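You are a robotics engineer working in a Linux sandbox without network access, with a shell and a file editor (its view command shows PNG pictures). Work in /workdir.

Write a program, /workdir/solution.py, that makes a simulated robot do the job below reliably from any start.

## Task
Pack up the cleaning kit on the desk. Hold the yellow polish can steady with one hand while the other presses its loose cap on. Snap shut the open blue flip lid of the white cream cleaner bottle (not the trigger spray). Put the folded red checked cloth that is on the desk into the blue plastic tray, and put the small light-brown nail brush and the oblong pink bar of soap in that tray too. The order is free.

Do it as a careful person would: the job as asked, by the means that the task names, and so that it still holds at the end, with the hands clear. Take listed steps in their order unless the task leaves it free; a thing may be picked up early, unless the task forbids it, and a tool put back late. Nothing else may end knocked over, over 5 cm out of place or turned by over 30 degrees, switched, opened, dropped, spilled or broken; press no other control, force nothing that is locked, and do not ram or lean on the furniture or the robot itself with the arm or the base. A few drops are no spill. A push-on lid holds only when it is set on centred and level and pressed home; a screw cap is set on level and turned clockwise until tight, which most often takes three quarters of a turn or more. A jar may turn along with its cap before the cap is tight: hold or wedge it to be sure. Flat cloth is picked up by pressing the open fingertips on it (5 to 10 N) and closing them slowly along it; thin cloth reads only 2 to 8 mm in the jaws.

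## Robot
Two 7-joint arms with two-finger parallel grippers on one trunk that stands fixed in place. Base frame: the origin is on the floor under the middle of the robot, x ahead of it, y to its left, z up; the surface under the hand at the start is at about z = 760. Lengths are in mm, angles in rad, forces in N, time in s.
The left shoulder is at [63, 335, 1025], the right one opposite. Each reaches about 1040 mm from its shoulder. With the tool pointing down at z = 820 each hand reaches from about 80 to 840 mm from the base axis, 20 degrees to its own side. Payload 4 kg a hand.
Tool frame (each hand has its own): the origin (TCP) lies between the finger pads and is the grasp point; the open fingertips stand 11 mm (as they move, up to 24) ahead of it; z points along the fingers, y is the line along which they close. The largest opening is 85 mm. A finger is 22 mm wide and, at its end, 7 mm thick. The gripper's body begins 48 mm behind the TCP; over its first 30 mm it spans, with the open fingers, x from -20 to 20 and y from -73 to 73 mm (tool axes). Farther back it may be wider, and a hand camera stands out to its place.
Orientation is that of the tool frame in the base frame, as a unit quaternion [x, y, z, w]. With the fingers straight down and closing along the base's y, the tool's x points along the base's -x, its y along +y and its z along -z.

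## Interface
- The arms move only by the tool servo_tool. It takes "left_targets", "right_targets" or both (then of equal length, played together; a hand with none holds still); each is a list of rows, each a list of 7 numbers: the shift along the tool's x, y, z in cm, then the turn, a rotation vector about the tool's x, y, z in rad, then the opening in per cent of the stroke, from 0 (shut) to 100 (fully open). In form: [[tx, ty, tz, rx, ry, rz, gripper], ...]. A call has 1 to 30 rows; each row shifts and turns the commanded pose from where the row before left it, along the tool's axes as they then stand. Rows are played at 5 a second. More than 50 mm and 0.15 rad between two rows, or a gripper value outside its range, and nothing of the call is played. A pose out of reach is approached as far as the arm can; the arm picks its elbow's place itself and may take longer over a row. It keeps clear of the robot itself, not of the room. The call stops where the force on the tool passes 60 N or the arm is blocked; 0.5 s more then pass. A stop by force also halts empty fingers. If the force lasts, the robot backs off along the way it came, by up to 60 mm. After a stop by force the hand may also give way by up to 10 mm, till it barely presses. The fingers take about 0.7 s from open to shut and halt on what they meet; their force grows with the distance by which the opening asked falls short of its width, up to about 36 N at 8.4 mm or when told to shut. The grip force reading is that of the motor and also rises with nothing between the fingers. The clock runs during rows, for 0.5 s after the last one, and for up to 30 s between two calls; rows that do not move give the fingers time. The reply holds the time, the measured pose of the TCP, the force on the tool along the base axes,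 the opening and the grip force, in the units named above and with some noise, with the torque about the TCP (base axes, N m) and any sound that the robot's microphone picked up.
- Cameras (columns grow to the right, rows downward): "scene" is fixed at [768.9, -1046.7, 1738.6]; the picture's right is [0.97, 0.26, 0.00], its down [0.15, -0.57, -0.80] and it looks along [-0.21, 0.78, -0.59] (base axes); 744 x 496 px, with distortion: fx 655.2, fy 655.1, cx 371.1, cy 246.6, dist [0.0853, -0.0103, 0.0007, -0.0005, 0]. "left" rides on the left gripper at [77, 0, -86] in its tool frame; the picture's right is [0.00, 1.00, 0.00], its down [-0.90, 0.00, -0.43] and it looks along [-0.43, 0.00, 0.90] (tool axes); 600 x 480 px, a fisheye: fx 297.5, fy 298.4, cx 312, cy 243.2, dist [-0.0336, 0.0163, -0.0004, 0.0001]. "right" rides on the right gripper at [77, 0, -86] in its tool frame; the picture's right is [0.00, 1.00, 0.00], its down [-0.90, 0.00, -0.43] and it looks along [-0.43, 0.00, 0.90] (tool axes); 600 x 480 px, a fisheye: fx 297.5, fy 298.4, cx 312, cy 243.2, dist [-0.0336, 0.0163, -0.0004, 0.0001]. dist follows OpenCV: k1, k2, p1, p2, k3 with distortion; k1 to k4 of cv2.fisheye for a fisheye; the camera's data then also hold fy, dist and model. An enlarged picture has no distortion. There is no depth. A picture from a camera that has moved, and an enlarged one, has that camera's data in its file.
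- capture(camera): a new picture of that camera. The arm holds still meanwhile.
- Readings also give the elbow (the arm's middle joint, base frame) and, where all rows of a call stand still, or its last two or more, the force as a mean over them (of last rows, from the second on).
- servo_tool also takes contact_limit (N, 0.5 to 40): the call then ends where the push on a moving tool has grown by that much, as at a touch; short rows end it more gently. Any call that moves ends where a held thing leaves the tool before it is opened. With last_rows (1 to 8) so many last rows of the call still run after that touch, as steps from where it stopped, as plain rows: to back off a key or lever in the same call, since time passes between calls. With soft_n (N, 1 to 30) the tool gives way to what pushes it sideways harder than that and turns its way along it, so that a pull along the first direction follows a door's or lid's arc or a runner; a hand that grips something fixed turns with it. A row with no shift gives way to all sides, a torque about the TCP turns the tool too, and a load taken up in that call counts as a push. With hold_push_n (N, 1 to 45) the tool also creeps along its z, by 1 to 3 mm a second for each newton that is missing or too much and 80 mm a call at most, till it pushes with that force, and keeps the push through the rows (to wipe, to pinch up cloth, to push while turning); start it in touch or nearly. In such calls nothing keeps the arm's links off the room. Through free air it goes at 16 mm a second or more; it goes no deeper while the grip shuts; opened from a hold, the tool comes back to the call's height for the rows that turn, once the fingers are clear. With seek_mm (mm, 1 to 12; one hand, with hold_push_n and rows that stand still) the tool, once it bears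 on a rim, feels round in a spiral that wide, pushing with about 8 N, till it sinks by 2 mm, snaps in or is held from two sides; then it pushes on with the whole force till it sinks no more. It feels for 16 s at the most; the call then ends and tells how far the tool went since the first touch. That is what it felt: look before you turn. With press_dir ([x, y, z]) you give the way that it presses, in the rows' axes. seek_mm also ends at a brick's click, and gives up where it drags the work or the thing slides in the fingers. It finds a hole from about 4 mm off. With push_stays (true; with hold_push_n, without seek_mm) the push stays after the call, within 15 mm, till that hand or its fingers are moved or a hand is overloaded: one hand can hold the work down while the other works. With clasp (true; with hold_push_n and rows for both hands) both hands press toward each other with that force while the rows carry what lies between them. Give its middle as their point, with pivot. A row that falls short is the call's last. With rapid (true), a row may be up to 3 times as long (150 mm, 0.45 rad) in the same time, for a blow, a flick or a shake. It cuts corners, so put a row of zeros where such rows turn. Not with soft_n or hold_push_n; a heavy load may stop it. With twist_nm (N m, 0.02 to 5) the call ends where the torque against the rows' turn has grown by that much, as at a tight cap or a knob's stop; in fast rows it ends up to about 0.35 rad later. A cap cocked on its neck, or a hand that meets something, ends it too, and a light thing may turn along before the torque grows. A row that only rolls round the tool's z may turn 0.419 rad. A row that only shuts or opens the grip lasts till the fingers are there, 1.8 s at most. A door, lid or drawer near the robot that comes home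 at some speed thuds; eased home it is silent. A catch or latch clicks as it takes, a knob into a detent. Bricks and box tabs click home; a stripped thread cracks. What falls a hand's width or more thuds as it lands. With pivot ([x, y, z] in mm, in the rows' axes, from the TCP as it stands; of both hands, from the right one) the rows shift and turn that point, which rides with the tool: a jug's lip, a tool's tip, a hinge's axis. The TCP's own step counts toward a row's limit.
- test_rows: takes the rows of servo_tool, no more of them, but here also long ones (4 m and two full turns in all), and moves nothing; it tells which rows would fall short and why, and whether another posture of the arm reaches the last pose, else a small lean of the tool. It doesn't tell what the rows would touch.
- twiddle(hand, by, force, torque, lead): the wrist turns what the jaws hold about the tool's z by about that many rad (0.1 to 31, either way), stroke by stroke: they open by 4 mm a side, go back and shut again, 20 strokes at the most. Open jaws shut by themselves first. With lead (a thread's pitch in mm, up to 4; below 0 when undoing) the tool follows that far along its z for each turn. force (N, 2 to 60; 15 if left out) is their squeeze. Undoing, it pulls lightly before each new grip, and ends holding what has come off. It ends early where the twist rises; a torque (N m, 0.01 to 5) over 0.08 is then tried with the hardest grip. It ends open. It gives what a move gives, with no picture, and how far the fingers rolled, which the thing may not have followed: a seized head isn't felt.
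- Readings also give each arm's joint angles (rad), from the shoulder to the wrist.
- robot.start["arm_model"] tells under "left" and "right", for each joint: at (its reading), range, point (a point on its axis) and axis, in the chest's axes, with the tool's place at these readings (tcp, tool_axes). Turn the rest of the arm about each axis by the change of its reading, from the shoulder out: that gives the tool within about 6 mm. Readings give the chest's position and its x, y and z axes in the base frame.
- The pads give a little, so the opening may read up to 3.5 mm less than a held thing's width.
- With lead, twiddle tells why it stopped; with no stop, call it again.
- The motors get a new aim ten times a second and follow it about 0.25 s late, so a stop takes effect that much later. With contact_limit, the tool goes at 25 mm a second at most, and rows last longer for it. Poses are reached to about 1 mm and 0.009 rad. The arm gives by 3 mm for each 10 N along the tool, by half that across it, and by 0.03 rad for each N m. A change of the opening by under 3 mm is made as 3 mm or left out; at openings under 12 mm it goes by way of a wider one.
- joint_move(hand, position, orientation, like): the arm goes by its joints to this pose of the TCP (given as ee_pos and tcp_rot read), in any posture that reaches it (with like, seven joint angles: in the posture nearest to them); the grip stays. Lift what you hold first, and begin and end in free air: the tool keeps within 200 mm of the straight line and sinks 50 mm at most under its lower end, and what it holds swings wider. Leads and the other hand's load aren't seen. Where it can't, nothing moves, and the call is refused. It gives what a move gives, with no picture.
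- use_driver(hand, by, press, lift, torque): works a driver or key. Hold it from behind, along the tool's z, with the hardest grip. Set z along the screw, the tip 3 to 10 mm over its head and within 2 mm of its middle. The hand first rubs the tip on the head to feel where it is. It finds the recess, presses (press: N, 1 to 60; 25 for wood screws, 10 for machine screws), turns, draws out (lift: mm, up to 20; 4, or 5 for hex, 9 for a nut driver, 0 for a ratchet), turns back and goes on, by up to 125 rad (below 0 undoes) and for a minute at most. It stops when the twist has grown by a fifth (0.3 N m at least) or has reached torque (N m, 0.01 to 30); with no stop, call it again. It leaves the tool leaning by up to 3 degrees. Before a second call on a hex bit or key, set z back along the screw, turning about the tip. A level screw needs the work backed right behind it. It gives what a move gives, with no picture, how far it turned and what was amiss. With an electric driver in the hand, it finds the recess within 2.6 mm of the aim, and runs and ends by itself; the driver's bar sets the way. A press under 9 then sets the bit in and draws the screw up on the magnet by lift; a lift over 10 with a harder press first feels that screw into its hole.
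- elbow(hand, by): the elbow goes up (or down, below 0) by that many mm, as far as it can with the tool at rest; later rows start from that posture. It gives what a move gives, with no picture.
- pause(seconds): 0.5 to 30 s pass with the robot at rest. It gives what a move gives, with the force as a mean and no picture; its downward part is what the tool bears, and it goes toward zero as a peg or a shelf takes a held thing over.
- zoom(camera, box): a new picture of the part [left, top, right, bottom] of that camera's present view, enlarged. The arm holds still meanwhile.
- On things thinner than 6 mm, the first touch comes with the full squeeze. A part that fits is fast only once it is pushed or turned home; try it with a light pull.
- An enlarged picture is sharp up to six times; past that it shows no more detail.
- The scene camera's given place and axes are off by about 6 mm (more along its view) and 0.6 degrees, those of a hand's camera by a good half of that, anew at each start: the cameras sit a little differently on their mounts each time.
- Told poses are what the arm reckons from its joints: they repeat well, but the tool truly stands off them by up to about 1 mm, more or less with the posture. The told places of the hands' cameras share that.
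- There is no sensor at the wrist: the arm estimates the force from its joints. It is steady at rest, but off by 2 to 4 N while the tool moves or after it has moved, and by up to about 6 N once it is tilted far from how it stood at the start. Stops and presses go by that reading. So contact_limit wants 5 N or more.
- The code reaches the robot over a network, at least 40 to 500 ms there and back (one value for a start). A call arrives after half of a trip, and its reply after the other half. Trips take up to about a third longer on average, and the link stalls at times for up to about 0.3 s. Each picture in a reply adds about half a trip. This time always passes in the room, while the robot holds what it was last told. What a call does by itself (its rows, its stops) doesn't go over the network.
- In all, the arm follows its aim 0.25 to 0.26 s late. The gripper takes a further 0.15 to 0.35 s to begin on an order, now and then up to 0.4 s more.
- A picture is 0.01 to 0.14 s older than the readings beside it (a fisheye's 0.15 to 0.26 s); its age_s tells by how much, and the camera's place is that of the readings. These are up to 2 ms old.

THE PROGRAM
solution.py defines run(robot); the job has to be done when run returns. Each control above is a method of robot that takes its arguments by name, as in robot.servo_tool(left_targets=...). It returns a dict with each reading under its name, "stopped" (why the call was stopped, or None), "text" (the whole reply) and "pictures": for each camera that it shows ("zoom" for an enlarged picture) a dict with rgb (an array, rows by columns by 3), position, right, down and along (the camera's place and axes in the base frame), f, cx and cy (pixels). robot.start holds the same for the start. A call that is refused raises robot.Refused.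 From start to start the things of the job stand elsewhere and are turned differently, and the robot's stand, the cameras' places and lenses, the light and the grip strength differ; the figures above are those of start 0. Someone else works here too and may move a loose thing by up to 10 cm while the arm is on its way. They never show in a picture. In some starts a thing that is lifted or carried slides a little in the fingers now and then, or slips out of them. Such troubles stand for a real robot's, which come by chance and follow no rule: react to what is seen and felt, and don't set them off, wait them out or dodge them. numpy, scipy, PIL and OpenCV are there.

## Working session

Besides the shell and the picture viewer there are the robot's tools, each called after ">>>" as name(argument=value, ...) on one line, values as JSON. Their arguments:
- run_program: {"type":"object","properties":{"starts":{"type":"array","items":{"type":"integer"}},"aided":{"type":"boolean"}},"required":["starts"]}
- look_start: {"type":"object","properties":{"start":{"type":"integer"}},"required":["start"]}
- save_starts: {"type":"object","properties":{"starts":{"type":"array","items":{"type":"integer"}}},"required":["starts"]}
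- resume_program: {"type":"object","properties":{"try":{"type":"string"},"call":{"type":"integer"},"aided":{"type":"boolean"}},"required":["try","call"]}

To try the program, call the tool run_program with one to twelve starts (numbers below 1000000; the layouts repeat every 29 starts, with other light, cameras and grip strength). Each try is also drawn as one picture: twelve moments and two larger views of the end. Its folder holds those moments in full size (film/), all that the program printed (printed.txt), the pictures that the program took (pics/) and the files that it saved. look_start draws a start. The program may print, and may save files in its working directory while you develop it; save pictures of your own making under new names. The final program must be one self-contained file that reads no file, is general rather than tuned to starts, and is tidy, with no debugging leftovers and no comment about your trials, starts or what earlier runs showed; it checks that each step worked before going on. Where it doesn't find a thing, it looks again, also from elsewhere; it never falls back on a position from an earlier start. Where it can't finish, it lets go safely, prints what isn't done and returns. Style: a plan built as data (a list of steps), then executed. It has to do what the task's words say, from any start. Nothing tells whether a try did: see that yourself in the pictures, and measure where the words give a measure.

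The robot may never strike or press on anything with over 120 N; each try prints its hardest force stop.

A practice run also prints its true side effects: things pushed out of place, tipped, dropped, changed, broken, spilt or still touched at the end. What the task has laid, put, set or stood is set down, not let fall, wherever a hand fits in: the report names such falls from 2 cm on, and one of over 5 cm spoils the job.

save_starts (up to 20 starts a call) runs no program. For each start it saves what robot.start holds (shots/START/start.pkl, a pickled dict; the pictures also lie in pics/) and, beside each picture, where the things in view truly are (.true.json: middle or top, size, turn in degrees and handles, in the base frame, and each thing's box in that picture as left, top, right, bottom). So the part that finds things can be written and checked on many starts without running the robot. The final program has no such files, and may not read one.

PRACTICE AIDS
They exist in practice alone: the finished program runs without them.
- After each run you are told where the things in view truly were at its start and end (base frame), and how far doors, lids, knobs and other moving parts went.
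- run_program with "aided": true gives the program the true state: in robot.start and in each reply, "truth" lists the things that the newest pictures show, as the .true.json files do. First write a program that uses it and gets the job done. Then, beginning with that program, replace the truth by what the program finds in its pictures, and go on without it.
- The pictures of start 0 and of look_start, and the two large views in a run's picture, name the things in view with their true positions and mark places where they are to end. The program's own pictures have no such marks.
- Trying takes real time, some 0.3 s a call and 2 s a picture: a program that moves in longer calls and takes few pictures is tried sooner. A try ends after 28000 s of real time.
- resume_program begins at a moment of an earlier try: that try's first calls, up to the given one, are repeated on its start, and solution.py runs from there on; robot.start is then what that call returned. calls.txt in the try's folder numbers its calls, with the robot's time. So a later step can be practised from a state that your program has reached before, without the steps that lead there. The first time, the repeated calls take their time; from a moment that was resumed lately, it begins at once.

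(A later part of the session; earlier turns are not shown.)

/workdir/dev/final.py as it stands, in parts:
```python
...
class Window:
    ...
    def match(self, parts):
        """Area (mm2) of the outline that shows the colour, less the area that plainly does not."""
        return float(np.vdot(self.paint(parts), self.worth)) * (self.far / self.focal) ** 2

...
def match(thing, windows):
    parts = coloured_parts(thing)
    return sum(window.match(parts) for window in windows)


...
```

```bash
cd /workdir; cat dev/p3_arm.py; cat dev/debug.py; sed -n 1,400p runs/024_start71/log.txt | grep -n -E "^#?(12[5-9]|13[0-9])|#12[5-9]|#13[0-9]" | cut -c1-260
```

```text
# --------------------------------------------------------------------------- the arms

SIDES = {"left": 1, "right": -1}
UPPER_ARM, FOREARM, HAND, STROKE = 420.8, 314.3, 309.5, 85.0
MOST_PUSH, GIVE = 45, 0.29              # the most that the arm holds by itself; the mm it gives for each N
DOWN, LEVEL = 1, -1                     # the ways the wrist bends: to work from above, or from the side


def shoulder(side):
    return np.array([61.0, SIDES[side] * 332.0, 1025.0])


def bearing(side, point):
    """The heading from the shoulder to a point."""
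    way = point - shoulder(side)
    return np.arctan2(way[..., 1], way[..., 0])


def fingertip(opening):
    """How far the fingertips stand ahead of the TCP."""
    return 24 - 13 * (opening / STROKE) ** 2.6


def hand_balls(opening):
    """Balls (x, y, z, radius) that fill the gripper, its camera and the wrist, in the tool's axes."""
    tip, half = fingertip(opening), opening / 2
    finger = [(x, half + 4, tip - z, 5) for x in (-6, 6) for z in (5, 17, 30)]
    finger += [(0, half + 10, tip - 41, 14), (0, 21 + 0.8 * half, tip - 60, 18), (0, 46 + 0.12 * opening, -80, 19),
               (0, 22, -69, 22), (0, 30, -98, 26)]
    paired = np.array(finger + [(57, 24, -154, 29)], float)
    single = [(82, 0, -98, 21), (52, 0, -104, 19), (-33, 0, -102, 27), (0, 0, -125, 42)]
    single += [(0, 0, -z, 50) for z in np.linspace(165, HAND, 5)]
    return np.vstack([paired, paired * [1, -1, 1, 1], single])


def posture(side, pose):
    """For tool poses: the elbow's place and the joint angles when the elbow stands up, and the wrist's
    distance from the shoulder."""
    way = pose.backed(HAND).p - shoulder(side)
    far = np.linalg.norm(way, axis=-1)
    span = np.clip(far, 200, UPPER_ARM + FOREARM - 0.01)
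    heading = np.arctan2(way[..., 1], way[..., 0])
    rise = np.arccos((UPPER_ARM ** 2 + span ** 2 - FOREARM ** 2) / (2 * UPPER_ARM * span))
    lean = np.arccos(way[..., 2] / far) - rise
    bend = np.arccos((span ** 2 - UPPER_ARM ** 2 - FOREARM ** 2) / (2 * UPPER_ARM * FOREARM))
    elbow = shoulder(side) + UPPER_ARM * (spin(2, heading) @ spin(1, lean))[..., 2]
    m = np.swapaxes(spin(2, heading) @ spin(1, lean + bend), -1, -2) @ pose.R @ spin(2, math.pi)
    way = np.where(m[..., 0, 2] < 0, -1, 1)
    twist, flex = np.arctan2(way * m[..., 1, 2], way * m[..., 0, 2]), way * np.arccos(np.clip(m[..., 2, 2], -1, 1))
    roll = np.arctan2(way * m[..., 2, 1], -way * m[..., 2, 0])
    sign = SIDES[side]
    return elbow, stacked(-sign * heading, lean, 0, bend, sign * twist, flex, sign * roll), far


def in_reach(joints, far, margin):
    return (far > 262 + 3 * margin) & (far < 731 - margin) & (np.abs(joints[..., 5:]) < [1.98, 2.85]).all(axis=-1)


def strain(side, pose, wrist):
    """How awkward poses are with the wrist bent this way; endless where they are out of reach."""
    _, joints, far = posture(side, pose)
    twist, flex, roll = np.moveaxis(joints[..., 4:], -1, 0)
    cost = (np.maximum(far - 690, 0) / 30 + (twist / 1.5) ** 2 + (roll / 2.2) ** 2
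            + 5 * np.maximum(0.4 - wrist * flex, 0) + 4 * np.maximum(0.25 - joints[..., 1], 0))
    return np.where(in_reach(joints, far, 7) & (wrist * flex > 0.18) & (np.abs(twist) < 1.4), cost, np.inf)


def arm_balls(side, pose, opening, load=None, elbow=None):
    """Balls that fill the whole arm and its load at these poses, in the base frame."""
    balls = hand_balls(opening) if load is None else np.vstack([hand_balls(opening), load])
    elbow = (posture(side, pose)[0] if elbow is None else elbow)[..., None, :]
    wrist = pose.backed(HAND).p[..., None, :]
    shares = np.linspace(0, 0.84, 6)[:, None]
    links = [elbow + shares * (end - elbow) for end in (wrist, shoulder(side))]
    centres = np.concatenate([pose.carry(balls[:, :3]), *links], axis=-2)
    radii = np.concatenate([balls[:, 3], np.full(2 * len(shares), 58.0)])
    return np.concatenate([centres, np.broadcast_to(radii[:, None], centres.shape[:-1] + (1,))], axis=-1)


class Arm:
    """One arm: its latest readings and its plain moves."""

    def __init__(self, robot, side):
        self.robot, self.side = robot, side
        self.asked = STROKE             # the opening it was last told
        self.held = None                # the kind of thing in its jaws
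        self.load = None                # balls round that thing while it is carried, in the tool's axes
        self.source = None              # the pose at which that thing was taken
        self.tint = None                # of the desk in its camera
        self.mount = None               # how far that camera sits off its told place
        self.snapped = False            # whether something was heard to snap home
        self.read(robot.start)

    def read(self, reply):
        position, turn, self.width, force, elbow, joints = (
            reply[f"{self.side}_{name}"] for name in ("ee_pos", "tcp_rot", "width", "force", "elbow", "joint angles"))
        self.pose = Pose(np.array(position, float), Rotation.from_quat(turn).as_matrix())
        self.force, self.elbow, self.joints = np.array(force), np.array(elbow), np.array(joints)
        self.snapped |= any(sound in str(reply.get("heard")) for sound in ("click", "snap"))

    def balls(self):
        return arm_balls(self.side, self.pose, min(self.width, STROKE), self.load, self.elbow)

    def play(self, rows, **options):
        """Play rows; returns why they were stopped, if they were."""
        for first in range(0, len(rows), 30):
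            reply = self.robot.servo_tool(**{self.side + "_targets": rows[first:first + 30]}, **options)
            self.read(reply)
            if reply["stopped"]:
                return reply["stopped"]
        return None

    def row(self, shift=(0, 0, 0), turn=(0, 0, 0)):
        return [*(float(mm) / 10 for mm in shift), *map(float, turn), float(np.clip(100 * self.asked / STROKE, 0, 100))]

    def follow(self, poses, step, **options):
        """Go straight from pose to pose, by this many mm a row; returns why it was stopped, if it was."""
        rows, last = [], self.pose
        for pose in poses:
            far, angle = last.gap(pose)
            if far < 0.1 and angle < 0.001:
                continue
            count = math.ceil(max(far / step, angle / min(0.12, step / 150)))
            way, turn = last.toward(pose, count + 1), last.turn_to(pose) / count
            rows += [self.row((way.p[i + 1] - way.p[i]) @ way.R[i], turn) for i in range(count)]
            last = pose
        return self.play(rows, **options)

    def move(self, *poses, step=35, **options):
        """Go through free air."""
        stopped = self.follow(poses, step, **options)
        if not stopped and self.pose.gap(poses[-1])[0] > 4:
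            stopped = self.follow(poses[-1:], 10, **options)
        if stopped:
            raise Trouble(f"the {self.side} hand was stopped: {stopped}")
        far, angle = self.pose.gap(poses[-1])
        if far > 8 or angle > 0.08:
            raise Trouble(f"the {self.side} hand fell short by {far:.0f} mm")

    def creep(self, pose):
        """Go slowly to a pose close to things, ready to stop at a touch."""
        self.move(pose, step=5, contact_limit=14)

    def sink(self, depth, force, step=2.0):
        """Go down until the push has grown by this force; tells whether it did."""
        return bool(self.follow([self.pose.raised(-depth)], step, contact_limit=force))

    def grip(self, opening):
        if self.asked != min(opening, STROKE):
            self.asked = min(opening, STROKE)
            self.play([self.row()] * 2)

    def swing(self, pose, tries=3):
        """Go by the joints into the elbow-up posture at a pose."""
        try:
            self.read(self.robot.joint_move(hand=self.side, position=pose.p.tolist(),
                                            orientation=Rotation.from_matrix(pose.R).as_quat().tolist(),
                                            like=posture(self.side, pose)[1].tolist()))
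        except self.robot.Refused:
            if tries == 1:
                raise
            self.swing(pose, tries - 1)


# ---- DEV ONLY
import re, pickle, time, traceback
_NAMES=dict(can='furniture polish can',cap='lid',bottle='cream cleaner',cloth='checked cloth',tray='blue plastic tray',brush='nail brush',soap='bar of soap')
_T={}; _LOG=[]; _VIEWS=[]; _S={'n':0,'t':0}
def _log(*a): _LOG.append(' '.join(str(x) for x in a))
def _r(v,n=0): return str(np.round(np.asarray(v,float),n).tolist()).replace('.0,',',').replace('.0]',']').replace(' ','')
def _inhand(h,P):
    k=_S['desk'].arms[h].held if 'desk' in _S else None; t=k and _T.get(_NAMES[k])
    return f"[{k} {_r((np.array(t['centre'])-P.p)@P.R)} t{t.get('tilt')}]" if t and t['n']==_S['n'] else ''
class _Spy:
    def __init__(s,r): s._r=r; s.start=r.start; s.Refused=r.Refused
    def __getattr__(s,name):
        f=getattr(s._r,name)
        def g(**k):
            r=f(**k); _S['n']+=1
            if name=='capture': _S['pic']=r['pictures'][k['camera']]
            held=[_NAMES[a.held] for a in _S['desk'].arms.values() if a.held] if 'desk' in _S else []
            for t in [t for t in r.get('truth') or [] if t['name'] in _NAMES.values() and t.get('centre',[0,0])[1]>-650]:
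                o=_T.get(t['name']); _T[t['name']]=dict(t,n=_S['n'])
                if o and 'centre' in t and t['name'] not in held and np.linalg.norm(np.subtract(o['centre'],t['centre']))>6: _log(f"   JUMP#{o['n']}-{_S['n']}",t['name'],_r(o['centre']),_r(t['centre']),o.get('yaw'),t.get('yaw'),t.get('tilt'))
            h=k.get('hand') or k.get('camera') or ('left' if 'left_targets' in k else 'right')
            if r.get('stopped'): r['stopped']=re.sub(r'stopped in row (\d+) \(\w+ hand\): ',r'r\1 ',r['stopped']).split('; the commanded')[0]
            if h+'_ee_pos' in r:
                _S['t']=r['clock']; P=Pose(np.array(r[h+'_ee_pos']),Rotation.from_quat(r[h+'_tcp_rot']).as_matrix())
                o={a:b for a,b in k.items() if a in('contact_limit','hold_push_n')}
                _log(f"#{_S['n']} t{r['clock']:.0f} {h[0]} {'swing' if name=='joint_move' else len(k.get(h+'_targets',[]))}",*o.values(),_r(P.p,1),_r(np.degrees(P.attitude())),'F'+_r(r[h+'_force']),f"w{r[h+'_width']}",'J'+_r(r[h+'_joint angles'][2:],1),
                     ('STOP '+r['stopped'][:110].replace('the force on the tool changed by as much as was asked','touch')) if r['stopped'] else '',('HEARD '+str(r['heard'])) if r.get('heard') else '',_inhand(h,P))
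            return r
        return g
def _tr(k):
    t=_T.get(_NAMES[k]); return t and {a:b for a,b in t.items() if a in('centre','yaw','tilt','foot_top_z','n')}
_note=Desk.note
def _note2(self,kind,views,near=None):
    others=[e for e in self.things.values() if e.kind!=kind]; t=_note(self,kind,views,near); tr=_T.get(_NAMES[kind]); e=''
    if t and tr:
        e='err'+_r(t.foot[:2]-np.array(tr['centre'][:2]))+' %.0fd'%wrapped(np.degrees(t.yaw)-tr.get('yaw',0)-(90 if kind in('tray','bottle') else 0),360 if kind=='bottle' else 180)*(kind not in('can','cap','cloth'))+f" z{tr['centre'][2]:.0f} tilt{tr.get('tilt')}"
    q='' if not t else _r(t.size) if kind=='cloth' else 'q%.2f'%agreement(t,[Window(v,t,others,20) for v in views])[0]
    _log(f"   see#{_S['n']}",kind,len(views),_r(t.foot[:2]) if t else f'NONE {_tr(kind)}',f'{np.degrees(t.yaw):.0f}' if t else '',f'lid{np.degrees(t.lid):.0f}' if t and kind=='bottle' else f'tip{t.tipped}' if t and t.tipped else '',q,e); return t
Desk.note=_note2
_lk=Desk.look
def _look(self,arm):
    first=arm.mount is None; view=_lk(self,arm); picture=_S['pic']; balls=np.vstack([e.balls() for e in self.arms.values()])
    if first: _log('   mount',arm.side,_r(arm.mount,1))
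    _VIEWS.append(dict(n=_S['n'],side=arm.side,shift=arm.pose.R@arm.mount,picture={a:b for a,b in picture.items() if a!='rgb'},jpg=cv2.imencode('.png',picture['rgb'])[1],tint=view.tint,balls=balls,truth=dict(_T),things={k:(t.foot,t.yaw,t.lid,t.extent,t.tipped) for k,t in self.things.items()},poses={s:(a.pose.p,a.pose.R) for s,a in self.arms.items()}))
    return view
Desk.look=_look
_ye=yellow_edge
def yellow_edge(view,guess,begins):
    r=_ye(view,guess,begins); t=_tr('cap' if begins else 'can')
    _log('   edge','cap' if begins else 'can',_r(r,1),'err',t and _r(r-[*t['centre'][:2],t['foot_top_z'][0]+(0 if begins else 160)],1)); return r
_attempt=attempt
def attempt(desk,action,subject):
    _S['desk']=desk; _log('==',action.__name__,getattr(subject,'what',None) or subject.side,f'cpu{time.process_time():.0f}')
    def a(d,s):
        try: action(d,s)
        except (Trouble,desk.robot.Refused) as e: _log('TROUBLE',e); print(f"#{_S['n']}",end=' '); raise
    return _attempt(desk,a,subject)
_run=run
def run(robot):
    try: _run(_Spy(robot))
    except Exception: _log(traceback.format_exc()); raise
    finally:
        open('log.txt','w').write('\n'.join(_LOG)+'\n'); pickle.dump(_VIEWS,open('views.pkl','wb'))
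_play=Arm.play
def _play2(self,rows,**o):
    start,w0=self.pose,self.width; r=_play(self,rows,**o); desk=_S.get('desk')
    if desk and desk.clutter:
        P=[start]
        for row in ([] if r else rows): q=P[-1]; P.append(Pose(q.p+q.R@np.array(row[:3])*10,q.R@Rotation.from_rotvec(row[3:6]).as_matrix()))
        P.append(self.pose); P=Pose(np.array([q.p for q in P]),np.array([q.R for q in P]))
        B=arm_balls(self.side,P,min(max(w0,self.width),85)); B[-1]=arm_balls(self.side,self.pose,min(self.width,85),None,self.elbow); nf=np.r_[hand_balls(85)[:,2]<-60,np.ones(12,bool)]
        G={k:(distance(t,B[...,:3])-B[...,3]) for k,t in desk.things.items() if k!='cloth'}; G['clutter']=desk.clutter.distance(B[...,:3])-B[...,3]
        ob=desk.other(self).balls(); G['arm']=(cdist(B[...,:3].reshape(-1,3),ob[:,:3])-ob[:,3]).min(1).reshape(B.shape[:2])-B[...,3]
        for k,g in G.items():
            if k in _S.get('needs',()) and k!='tray' or k==self.held: g=np.where(nf,g,99)
            if g.min()<9: _log(f"   NEAR#{_S['n']}",self.side[0],k,f'{g.min():.0f} ball{np.argmin(g.min(0))}')
    return r
Arm.play=_play2
_co=carry_out
def carry_out(desk,step): _S['needs']=step.needs; _co(desk,step)
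147:#125 t308 r 2 [539.7,-480,1130.1] [5,14] F[0,-0,-0] w72.4 J[0.1,1.3,-0.1,1.4,0.5]   
148:#126 t312 r 19 [812.1,-27.5,861.1] [24,34] F[-0,-2,1] w72.4 J[-0,1,-0,0.5,0.1]   
149:   see#127 brush 1 [849,-9] 16  q0.84 err[0,-0] 2d z777 tilt0
150:#128 t316 r 11 14 [840.6,-16.5,819.3] [25,34] F[0,0,1] w72.4 J[-0,0.9,-0,0.6,0.1]   
151:   see#129 brush 1 [849,-9] 15  q0.83 err[0,0] 1d z777 tilt0
152:#130 t319 r 9 14 [860.7,-6.3,786.4] [24,34] F[-0,-0,0] w72.4 J[-0,0.7,-0,0.6,0.1]   
153:#131 t321 r 2 [860.7,-6.5,786.2] [24,34] F[-0,-1,1] w36.0 J[-0,0.7,-0,0.6,0.1]   
154:#132 t322 r 3 [860.7,-6.4,831.3] [24,34] F[-1,1,-0] w36.0 J[-0,0.7,-0,0.7,0.1]   [brush [-21,-0,18] t29]
155:   JUMP#132-133 checked cloth [418,61,781] [271,84,776] None None None
156:   JUMP#132-133 blue plastic tray [417,7,790] [250,35,784] -2.0 -27.0 5
157:   JUMP#132-133 bar of soap [433,-75,779] [146,-7,763] -92.0 -111.0 16
158:#133 t329 r 24 [344.6,-57.1,870.3] [133,34] F[4,1,9] w36.0 J[-1,1.9,0.2,0.8,1.6]   [brush [-21,-1,24] t14]
159:#134 t330 r 1 [342.6,-56.8,868] [133,35] F[2,3,18] w36.0 J[-1,1.9,0.2,0.8,1.6]   [brush [-21,-1,21] t10]
160:   see#136 tray 2 NONE {'centre': [250.0, 35.0, 784.0], 'yaw': -27.0, 'tilt': 5, 'foot_top_z': [740.0, 829.0], 'n': 136}    
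165:#137 t338 r 24 [860,-10.4,817.5] [24,33] F[-2,0,-0] w36.0 J[0,0.7,-0,0.7,0.1]   [brush [-21,0,22] t10]
166:#138 t339 r 2 [860.3,-6.7,830.5] [24,34] F[-1,0,2] w36.0 J[0,0.7,-0,0.7,0.1]   [brush [-22,-0,22] t11]
167:#139 t342 r 19 6 [861,-6.8,812] [24,34] F[-2,-0,0] w36.0 J[0,0.7,-0,0.7,0.1] STOP r10 touch  [brush [-21,-0,22] t8]
```

```bash
cd /workdir; cat dev/p1_base.py | sed -n 1,130p; python3 - <<'E'
import re,glob,numpy as np
for f in sorted(glob.glob('runs/0[12]*/log.txt')):
    seq=[];out=[]
    for l in open(f):
        m=re.match(r'#(\d+) t\d+ (\w) .*\] \[(-?\d+),(-?\d+)\] F.*\[(soap|brush|cap) \[(.*?)\] t(\w+)\]',l)
        if m: seq.append((int(m[1]),m[5],np.array(eval(m[6])),m[7],m[4]))
    grp=[]
    for s in seq:
        if grp and grp[-1][-1][1]==s[1] and s[0]-grp[-1][-1][0]<8: grp[-1].append(s)
        else: grp.append([s])
    for g in grp:
        P=np.array([s[2] for s in g]); T=[int(s[3]) for s in g if s[3]!='None']
        if g[0][1]!='cap' and (np.ptp(P,axis=0).max()>5 or max(T)>8) or g[0][1]=='cap' and np.ptp(P[:3],axis=0).max()>4:
            print(f[5:-8],g[0][1],'p',g[0][4],' '.join(f"#{s[0]}{s[2].tolist()}t{s[3]}".replace(' ','') for s in g[:5]))
E
```

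```text
"""Pack up the cleaning kit: shut the flip lid, fill the tray and cap the polish can.

Things are found by laying their outlines over colour maps of the pictures.  Hand poses are
picked from many candidates by reach and by clearance, and every step is checked by touch,
sound or sight before the next begins.  Lengths are in mm, angles in rad, forces in N.
"""
import itertools
import math
from dataclasses import dataclass, replace
from functools import partial

import cv2
import numpy as np
from scipy import ndimage
from scipy.spatial.distance import cdist
from scipy.spatial.transform import Rotation

DESK = 760.0
UP = np.array([0.0, 0.0, 1.0])
rad = np.radians


class Trouble(Exception):
    """A step did not go as it should; it is begun again from a fresh look."""


class Moved(Trouble):
    """A thing was not where the step expected it, but its new place has been seen."""


def cost_of(option):
    """An option is a tuple of a cost and whatever is to be chosen; an endless cost rules it out."""
    return option[0]


def cheapest(options, complaint):
    """The choice that costs least."""
    cost, *choice = min(options, key=cost_of, default=(np.inf,))
    if not np.isfinite(cost):
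        raise Trouble(complaint)
    return choice


# --------------------------------------------------------------------------- geometry

def unit(v):
    return v / np.linalg.norm(v, axis=-1, keepdims=True)


def spin(axis, angle):
    """Rotation matrices about a coordinate axis (0, 1 or 2), one for each angle."""
    angle = np.asarray(angle, float)
    i, j = (axis + 1) % 3, (axis + 2) % 3
    m = np.zeros(angle.shape + (3, 3))
    m[..., axis, axis] = 1
    m[..., i, i] = m[..., j, j] = np.cos(angle)
    m[..., j, i], m[..., i, j] = np.sin(angle), -np.sin(angle)
    return m


def facing(heading, pitch, bank=0.0):
    """Tool axes with the camera toward heading and the fingers swung that way from straight
    down by pitch; bank tips the line along which they close."""
    return spin(2, heading) @ spin(0, bank) @ spin(1, -np.asarray(pitch)) @ np.diag([1.0, -1.0, -1.0])


def stacked(*columns):
    """Vectors from their coordinates, each of which may be a number or an array."""
    return np.stack(np.broadcast_arrays(*columns), axis=-1).astype(float)


def grid(*axes):
    """Every combination of the axes' values, as one flat array for each axis."""
    return [a.ravel() for a in np.meshgrid(*axes, indexing="ij")]


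def wrapped(angle, period=2 * math.pi):
    return (angle + period / 2) % period - period / 2


@dataclass
class Pose:
    """One pose of a tool, or an array of them."""
    p: np.ndarray
    R: np.ndarray

    def __getitem__(self, index):
        return Pose(self.p[index], self.R[index])

    def shifted(self, by):
        return Pose(self.p + by, self.R)

    def raised(self, mm):
        return self.shifted(mm * UP)

    def backed(self, mm):
        return self.shifted(-mm * self.R[..., 2])

    def carry(self, points):
        """Points given in the tool's axes, in the base frame."""
        return self.p[..., None, :] + points @ np.swapaxes(self.R, -1, -2)

    def attitude(self):
        """The heading and the pitch, as facing takes them."""
        return math.atan2(self.R[0, 1], -self.R[1, 1]), math.atan2(self.R[2, 0], -self.R[2, 2])

    def turn_to(self, other):
        """The rotation vector that leads to another pose, in this one's axes."""
        return Rotation.from_matrix(np.swapaxes(self.R, -1, -2) @ other.R).as_rotvec()

    def gap(self, other):
        """The distance and the angle to another pose."""
        return np.linalg.norm(other.p - self.p, axis=-1), np.linalg.norm(self.turn_to(other), axis=-1)

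    def toward(self, other, count):
        """This many poses, evenly spaced from this one to another, along a new first axis."""
        turns = np.linspace(0, self.turn_to(other), count)
        turns = Rotation.from_rotvec(turns.reshape(-1, 3)).as_matrix().reshape(turns.shape + (3,))
        return Pose(np.linspace(self.p, other.p, count), self.R @ turns)


def turned_about(point, R):
    """Poses that share one point."""
    return Pose(np.tile(point, (len(R), 1)), R)


# --------------------------------------------------------------------------- the things

SIZES = {"tray": (303, 255, 60), "cloth": (190, 190, 30), "soap": (87, 57, 30), "brush": (95, 36, 34),
         "can": (57, 57, 195), "cap": (57, 57, 52), "bottle": (46, 80, 205)}
011_start1 soap p 0 #58[0,0,9]t3 #59[-3,0,10]t6 #62[-3,0,10]t6 #65[-3,0,11]t6 #68[-3,0,11]t6
011_start1 soap p 0 #94[1,0,6]t2 #95[-94,-23,182]t84 #96[-95,-23,182]t84
011_start3 soap p 24 #58[-3,0,10]t5 #59[-3,0,10]t5 #62[-2,0,9]t6 #65[-2,0,10]t5 #68[-2,0,10]t6
011_start4 brush p 12 #118[0,0,9]t1 #119[0,-1,10]t1 #122[0,0,9]t0 #123[0,0,9]t0 #124[1,-6,10]t8
012_start11 brush p 0 #114[4,-1,8]t0 #115[-10,-65,67]t0 #116[-11,-65,67]t0
012_start6 cap p 31 #98[-6,0,7]t0 #99[-39,20,56]t0 #100[-39,20,55]t0
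012_start8 soap p 12 #54[-4,0,7]t4 #55[-6,0,17]t6 #58[-7,0,16]t6 #61[-6,0,17]t6 #62[-6,0,17]t6
013_start14 brush p 0 #91[0,0,8]t0 #92[-1,0,15]t0 #95[0,0,14]t0 #96[-1,0,14]t0 #97[-1,0,14]t0
013_start4 soap p 24 #56[0,0,11]t4 #57[-3,-1,18]t6 #60[-3,-1,18]t5 #61[-3,0,18]t5 #62[-2,-1,18]t5
014_start19 soap p 0 #110[0,0,8]t3 #111[19,-76,105]t0 #112[19,-76,105]t0 #113[19,-76,105]t0
014_start19 soap p 0 #132[-13,0,7]t6 #133[35,-46,86]t11 #134[35,-45,86]t11 #135[35,-45,86]t11
014_start19 brush p 44 #187[-5,1,8]t0 #188[-72,-15,44]t77 #189[-72,-15,44]t77 #190[-72,-15,44]t77
014_start19 cap p 39 #252[-6,1,7]t0 #253[-106,82,125]t90 #254[-106,82,126]t90 #255[-106,82,126]t90
014_start19 cap p 31 #287[-1,-3,6]t92 #288[-80,124,245]t0 #289[-80,124,245]t0 #290[-80,124,245]t0
014_start30 soap p 24 #93[-1,1,9]t5 #94[-53,-46,65]t0 #95[-53,-45,65]t0 #96[-53,-45,65]t0
014_start30 brush p 24 #115[-4,0,9]t0 #116[-7,-63,109]t0 #117[-7,-63,109]t0 #118[-7,-63,109]t0
014_start30 brush p -0 #140[-1,0,8]t0 #141[-24,-35,80]t90 #142[-24,-35,80]t90 #143[-24,-35,80]t90
014_start30 cap p 22 #183[-3,0,8]t0 #184[91,-17,296]t90 #185[91,-17,296]t90 #186[91,-17,295]t90
014_start33 soap p 24 #124[1,1,11]t5 #125[-56,-11,87]t2 #126[-56,-10,87]t2 #127[-56,-10,87]t2
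014_start33 brush p 12 #148[-1,0,9]t0 #149[15,-11,87]t90 #150[14,-10,87]t90 #151[15,-11,87]t90
014_start33 cap p 31 #218[-3,0,7]t0 #219[-37,-19,49]t28 #220[-37,-19,49]t28 #221[-37,-19,49]t28
014_start36 soap p 24 #78[-1,0,10]t4 #79[16,-43,92]t11 #80[16,-43,92]t11 #81[16,-43,92]t11
014_start36 soap p 12 #100[15,0,13]t9 #101[28,-50,102]t11 #102[28,-50,102]t11 #103[28,-50,102]t11
014_start36 soap p 0 #122[6,0,7]t11 #123[6,-1,7]t7 #126[6,0,7]t8 #127[6,-1,7]t7 #128[6,-3,7]t0
014_start36 brush p 12 #141[-4,0,9]t0 #142[19,-119,116]t77 #143[19,-119,116]t77 #144[19,-119,116]t77
014_start36 cap p 31 #194[-6,0,8]t0 #195[-250,54,117]t90 #196[-311,122,81]t90 #197[-311,122,81]t90
014_start40 soap p 24 #95[0,0,10]t5 #96[-40,-50,58]t0 #97[-40,-50,58]t0 #98[-40,-50,58]t0
014_start40 soap p 12 #117[1,0,9]t4 #118[-24,-53,111]t0 #119[-25,-53,111]t0 #120[-25,-53,111]t0
014_start40 brush p -0 #159[-3,0,7]t0 #160[-7,2,79]t95 #161[-7,2,79]t95 #162[-7,2,79]t95
014_start40 cap p 22 #212[-5,-1,7]t0 #213[-104,66,203]t180 #214[-104,66,203]t180 #215[-104,66,203]t180
014_start40 cap p 39 #246[-4,0,8]t180 #247[14,-39,136]t90 #248[14,-39,136]t90 #249[14,-39,136]t90
015_start19 soap p 0 #86[2,0,7]t1 #87[28,-67,102]t0 #88[28,-67,102]t0 #89[28,-67,102]t0
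015_start19 brush p 34 #128[-5,1,9]t0 #129[-18,45,106]t0 #130[-18,45,106]t0 #131[-18,45,106]t0
015_start19 cap p 22 #181[-5,0,8]t0 #182[24,-1,213]t180 #183[24,-1,213]t180 #184[24,-1,213]t180
015_start30 soap p 24 #81[-2,0,10]t5 #82[-45,51,89]t177 #83[-45,51,89]t177 #84[-45,51,89]t177
015_start30 brush p 24 #104[-3,1,9]t0 #105[-68,-35,89]t90 #106[-68,-35,89]t90 #107[-68,-35,89]t90
015_start30 brush p 12 #126[-3,1,8]t90 #127[-3,0,8]t90 #130[-3,0,7]t90 #131[-3,0,8]t90 #132[-3,1,9]t90
015_start30 cap p 22 #156[-4,0,8]t0 #157[-24,42,187]t90 #158[-30,47,184]t90 #159[-31,47,184]t90
015_start33 soap p 24 #97[0,1,10]t1 #98[-18,-35,118]t0 #99[-18,-35,118]t0 #100[-18,-35,118]t0
015_start33 brush p 24 #139[11,0,15]t0 #140[-63,-48,78]t90 #141[-63,-48,78]t90 #142[-63,-48,78]t90
015_start33 cap p 31 #168[-3,0,8]t0 #169[-47,175,253]t90 #170[-52,177,250]t90 #171[-52,177,250]t90
015_start36 soap p 24 #79[-1,0,11]t5 #80[-52,-41,87]t0 #81[-52,-41,87]t0 #82[-52,-41,87]t0
015_start36 brush p 11 #144[-2,0,9]t0 #145[17,-55,108]t0 #146[17,-55,108]t0 #147[17,-55,107]t0
015_start36 cap p 31 #195[-5,0,7]t0 #196[-248,-78,123]t180 #197[-248,-78,123]t180 #198[-248,-78,123]t180
015_start40 soap p 34 #67[0,0,9]t5 #68[-172,-82,19]t180 #69[-172,-82,19]t180 #70[-172,-82,19]t180
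015_start40 soap p 12 #90[0,-1,10]t175 #91[0,-1,12]t174 #94[-1,-1,11]t175 #95[0,-1,12]t175 #96[0,0,12]t175
015_start40 brush p 0 #112[0,1,8]t0 #113[-9,-47,92]t0 #114[-9,-47,92]t0 #115[-9,-47,92]t0
015_start40 cap p 22 #161[-4,-1,8]t0 #162[16,113,225]t110 #163[15,114,224]t110 #164[15,114,224]t110
018_start30 soap p 24 #113[-1,1,10]t5 #114[-32,-70,98]t0 #115[-32,-70,98]t0 #116[-32,-70,98]t0
018_start30 brush p 24 #175[-1,1,11]t0 #176[-106,-56,64]t0 #177[-106,-56,64]t0 #178[-106,-56,64]t0
018_start30 cap p 22 #235[-5,0,8]t0 #236[77,152,290]t90 #237[72,190,287]t90 #238[72,190,287]t90
018_start38 soap p -0 #96[-1,0,6]t1 #97[-48,-81,103]t169 #98[-48,-81,103]t169 #99[-48,-81,103]t169
018_start38 soap p 0 #124[4,0,7]t174 #125[4,0,7]t174 #128[4,0,6]t174 #129[4,-1,7]t174 #130[4,-2,7]t180
018_start38 brush p 34 #146[-5,0,8]t0 #147[-72,-23,82]t0 #148[-72,-23,82]t0 #149[-72,-23,82]t0
018_start38 cap p 39 #203[-4,0,8]t0 #204[-119,-70,139]t180 #205[-119,-70,140]t180 #206[-119,-70,140]t180
018_start39 soap p 0 #98[-1,0,7]t1 #99[-26,-78,105]t11 #100[-26,-78,105]t11 #101[-26,-78,105]t11
018_start39 soap p -0 #126[3,0,6]t10 #127[3,0,6]t10 #130[3,0,7]t10 #131[2,0,5]t7 #132[2,-2,6]t0
018_start39 brush p 34 #148[-3,0,14]t0 #149[-5,-18,116]t90 #150[-5,-18,116]t90 #151[-5,-18,116]t90
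018_start39 brush p 0 #178[-6,-1,8]t89 #179[-6,0,7]t89 #182[-5,0,8]t89 #183[-5,0,7]t89 #184[-5,0,7]t90
018_start39 cap p 22 #209[-5,0,8]t0 #210[-26,22,232]t90 #211[-26,22,232]t90 #212[-26,22,232]t90
018_start40 soap p 34 #97[1,0,11]t5 #98[-26,-42,109]t0 #99[-26,-42,109]t0 #100[-26,-43,109]t0
018_start40 brush p 0 #150[-2,0,9]t0 #151[-16,-53,85]t0 #152[-16,-53,85]t0 #153[-16,-53,85]t0
018_start40 brush p 0 #180[1,0,19]t1 #181[1,0,26]t1 #184[1,0,27]t1 #185[0,0,26]t1 #186[1,0,26]t0
018_start40 cap p 21 #209[-4,-1,6]t0 #210[-60,-7,228]t180 #211[-61,-7,228]t180 #212[-61,-7,228]t180
018_start41 soap p 0 #119[3,0,8]t5 #120[54,-55,105]t11 #121[54,-54,105]t11 #122[54,-54,105]t11
018_start41 brush p 24 #195[-2,0,10]t1 #196[-95,9,56]t0 #197[-95,9,56]t0 #198[-95,9,56]t0
018_start41 cap p 22 #255[-4,0,8]t0 #256[13,46,95]t90 #257[14,47,94]t90 #258[14,47,94]t90
018_start41 cap p 30 #287[-2,0,3]t90 #288[2,0,-5]t164 #289[2,0,-5]t164 #290[13,0,-8]t180
018_start43 soap p 34 #120[-1,1,12]t6 #121[-77,-63,40]t0 #122[-77,-63,40]t0 #123[-77,-63,40]t0
018_start43 brush p -0 #169[-1,0,9]t0 #170[135,-87,107]t180 #171[135,-87,107]t180 #172[135,-87,107]t180
018_start43 cap p 31 #250[-5,0,7]t0 #251[-56,-210,163]t90 #252[-56,-210,163]t90 #253[-56,-210,163]t90
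019_start38 soap p -0 #103[0,0,7]t3 #104[-14,-72,93]t0 #105[-14,-72,93]t0 #106[-14,-72,93]t0
019_start38 brush p 34 #154[-5,0,8]t1 #155[-36,-35,87]t77 #156[-36,-35,87]t77 #157[-36,-35,87]t77
019_start38 brush p 12 #183[-2,0,8]t90 #184[-2,0,8]t90 #187[-1,0,8]t90 #188[-2,0,8]t90 #189[-2,0,8]t90
019_start38 cap p 39 #212[-4,0,7]t0 #213[-191,77,136]t90 #214[-191,77,136]t90 #215[-191,77,136]t90
019_start39 soap p 0 #94[0,0,7]t1 #95[0,-67,89]t0 #96[0,-67,89]t0 #97[0,-67,89]t0
019_start39 brush p 24 #149[-3,0,11]t0 #150[-20,-70,93]t0 #151[-20,-70,93]t0 #152[-20,-70,93]t0
019_start39 cap p 22 #209[-4,-1,8]t0 #210[-6,60,241]t90 #211[-7,60,241]t90 #212[-7,60,241]t90
019_start40 soap p 34 #96[0,0,12]t6 #97[-76,-54,68]t0 #98[-75,-55,67]t0 #99[-75,-55,67]t0
019_start40 brush p 0 #147[-1,0,7]t0 #148[27,40,99]t180 #149[27,40,99]t180 #150[27,40,99]t180
019_start40 cap p 22 #231[-3,-1,8]t0 #232[32,55,269]t180 #233[32,55,269]t180 #234[32,55,270]t180
019_start42 soap p 24 #109[0,0,10]t2 #110[-17,-51,80]t11 #111[-17,-51,80]t11 #112[-17,-51,80]t11
019_start42 soap p 12 #137[-1,0,8]t10 #138[-1,0,8]t11 #141[-1,-1,9]t10 #142[0,0,7]t8 #143[-1,-2,9]t0
019_start42 brush p 34 #160[-17,0,0]t0 #161[-39,61,98]t90 #162[-39,61,98]t90 #163[-39,61,98]t90
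019_start42 cap p 31 #238[-6,0,6]t0 #239[-211,-96,62]t0 #240[-211,-96,62]t0 #241[-211,-96,62]t0
019_start44 soap p 12 #88[1,0,10]t5 #89[-28,-90,152]t180 #90[-28,-90,152]t180 #91[-28,-90,152]t180
019_start44 soap p 12 #116[-21,1,6]t174 #117[-22,1,5]t174 #120[-21,1,5]t174 #121[-22,1,5]t174 #122[-21,3,5]t180
019_start44 brush p 24 #139[-2,0,11]t0 #140[94,-100,169]t90 #141[94,-100,169]t90 #142[94,-100,169]t90
019_start44 brush p 34 #170[-6,1,6]t90 #171[-5,-1,7]t90 #174[-5,-1,6]t90 #175[-5,-1,6]t90 #176[-6,-1,7]t90
019_start44 cap p 31 #201[-6,0,6]t0 #202[-71,45,218]t90 #203[-71,45,218]t90 #204[-71,45,218]t90
019_start45 soap p 0 #90[1,-1,7]t0 #91[29,-77,110]t0 #92[29,-76,110]t0 #93[29,-76,110]t0
019_start45 brush p 0 #141[-1,-1,9]t0 #142[-35,-205,100]t90 #143[-35,-205,100]t90 #144[-35,-205,100]t90
019_start45 brush p 0 #169[0,-1,7]t90 #170[0,-1,6]t90 #173[0,0,6]t90 #174[0,-1,6]t90 #175[1,-1,6]t90
019_start45 cap p 22 #200[-5,0,6]t0 #201[87,34,238]t90 #202[87,34,238]t90 #203[87,34,238]t90
020_start38 cap p 39 #24[-3,0,8]t0 #25[-273,94,100]t90 #26[-273,93,100]t90 #27[-273,93,100]t90
020_start40 cap p 22 #24[-5,-1,8]t0 #25[-7,17,254]t180 #26[-7,17,254]t180 #27[-7,17,254]t180
020_start40 cap p 45 #76[-4,-1,2]t180 #77[-74,-11,96]t180 #78[-74,-12,96]t180
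020_start46 cap p 31 #24[-4,0,9]t0 #25[-122,128,130]t180 #26[-122,128,130]t180 #27[-122,128,130]t180
020_start47 cap p 22 #24[-5,0,7]t0 #25[24,-13,212]t180 #26[24,-13,212]t180 #27[24,-13,212]t180
020_start48 cap p 39 #24[-5,0,7]t0 #25[-209,29,132]t180 #26[-209,29,132]t180 #27[-209,29,132]t180
020_start58 cap p 22 #24[-4,1,8]t0 #25[-22,29,186]t90 #26[-22,29,186]t90 #27[-22,29,186]t90
021_start59 cap p 22 #26[23,-12,74]t91 #27[18,-11,73]t90
022_start59 brush p 24 #88[-8,-1,30]t39 #89[1,-27,92]t0 #90[1,-28,92]t0
022_start64 soap p 12 #62[2,0,13]t0 #63[1,0,14]t8 #66[2,0,14]t8 #67[2,0,14]t8 #68[2,0,14]t8
023_start68 cap p 22 #143[-21,0,44]t0 #144[-98,104,202]t90 #145[-58,0,219]t90
024_start70 brush p 34 #91[8,1,18]t3 #92[8,0,18]t8 #93[7,1,18]t8 #96[7,0,18]t8 #97[7,0,18]t8
024_start71 soap p 12 #81[0,0,9]t4 #82[5,-38,94]t11 #83[-151,179,24]t11 #84[-151,179,24]t11
024_start71 soap p -0 #109[2,1,7]t9 #110[2,0,7]t10 #113[3,0,7]t9 #114[3,0,6]t7 #115[2,-2,6]t0
024_start71 brush p 34 #132[-21,0,18]t29 #133[-21,-1,24]t14 #134[-21,-1,21]t10 #137[-21,0,22]t10 #138[-22,0,22]t11
024_start71 brush p 34 #178[-4,0,9]t0 #179[-57,-1,60]t180 #180[-57,-1,60]t180
024_start71 brush p 0 #208[0,0,8]t180 #209[0,0,7]t180 #212[0,0,7]t180 #215[1,0,7]t180 #216[0,0,7]t178
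```

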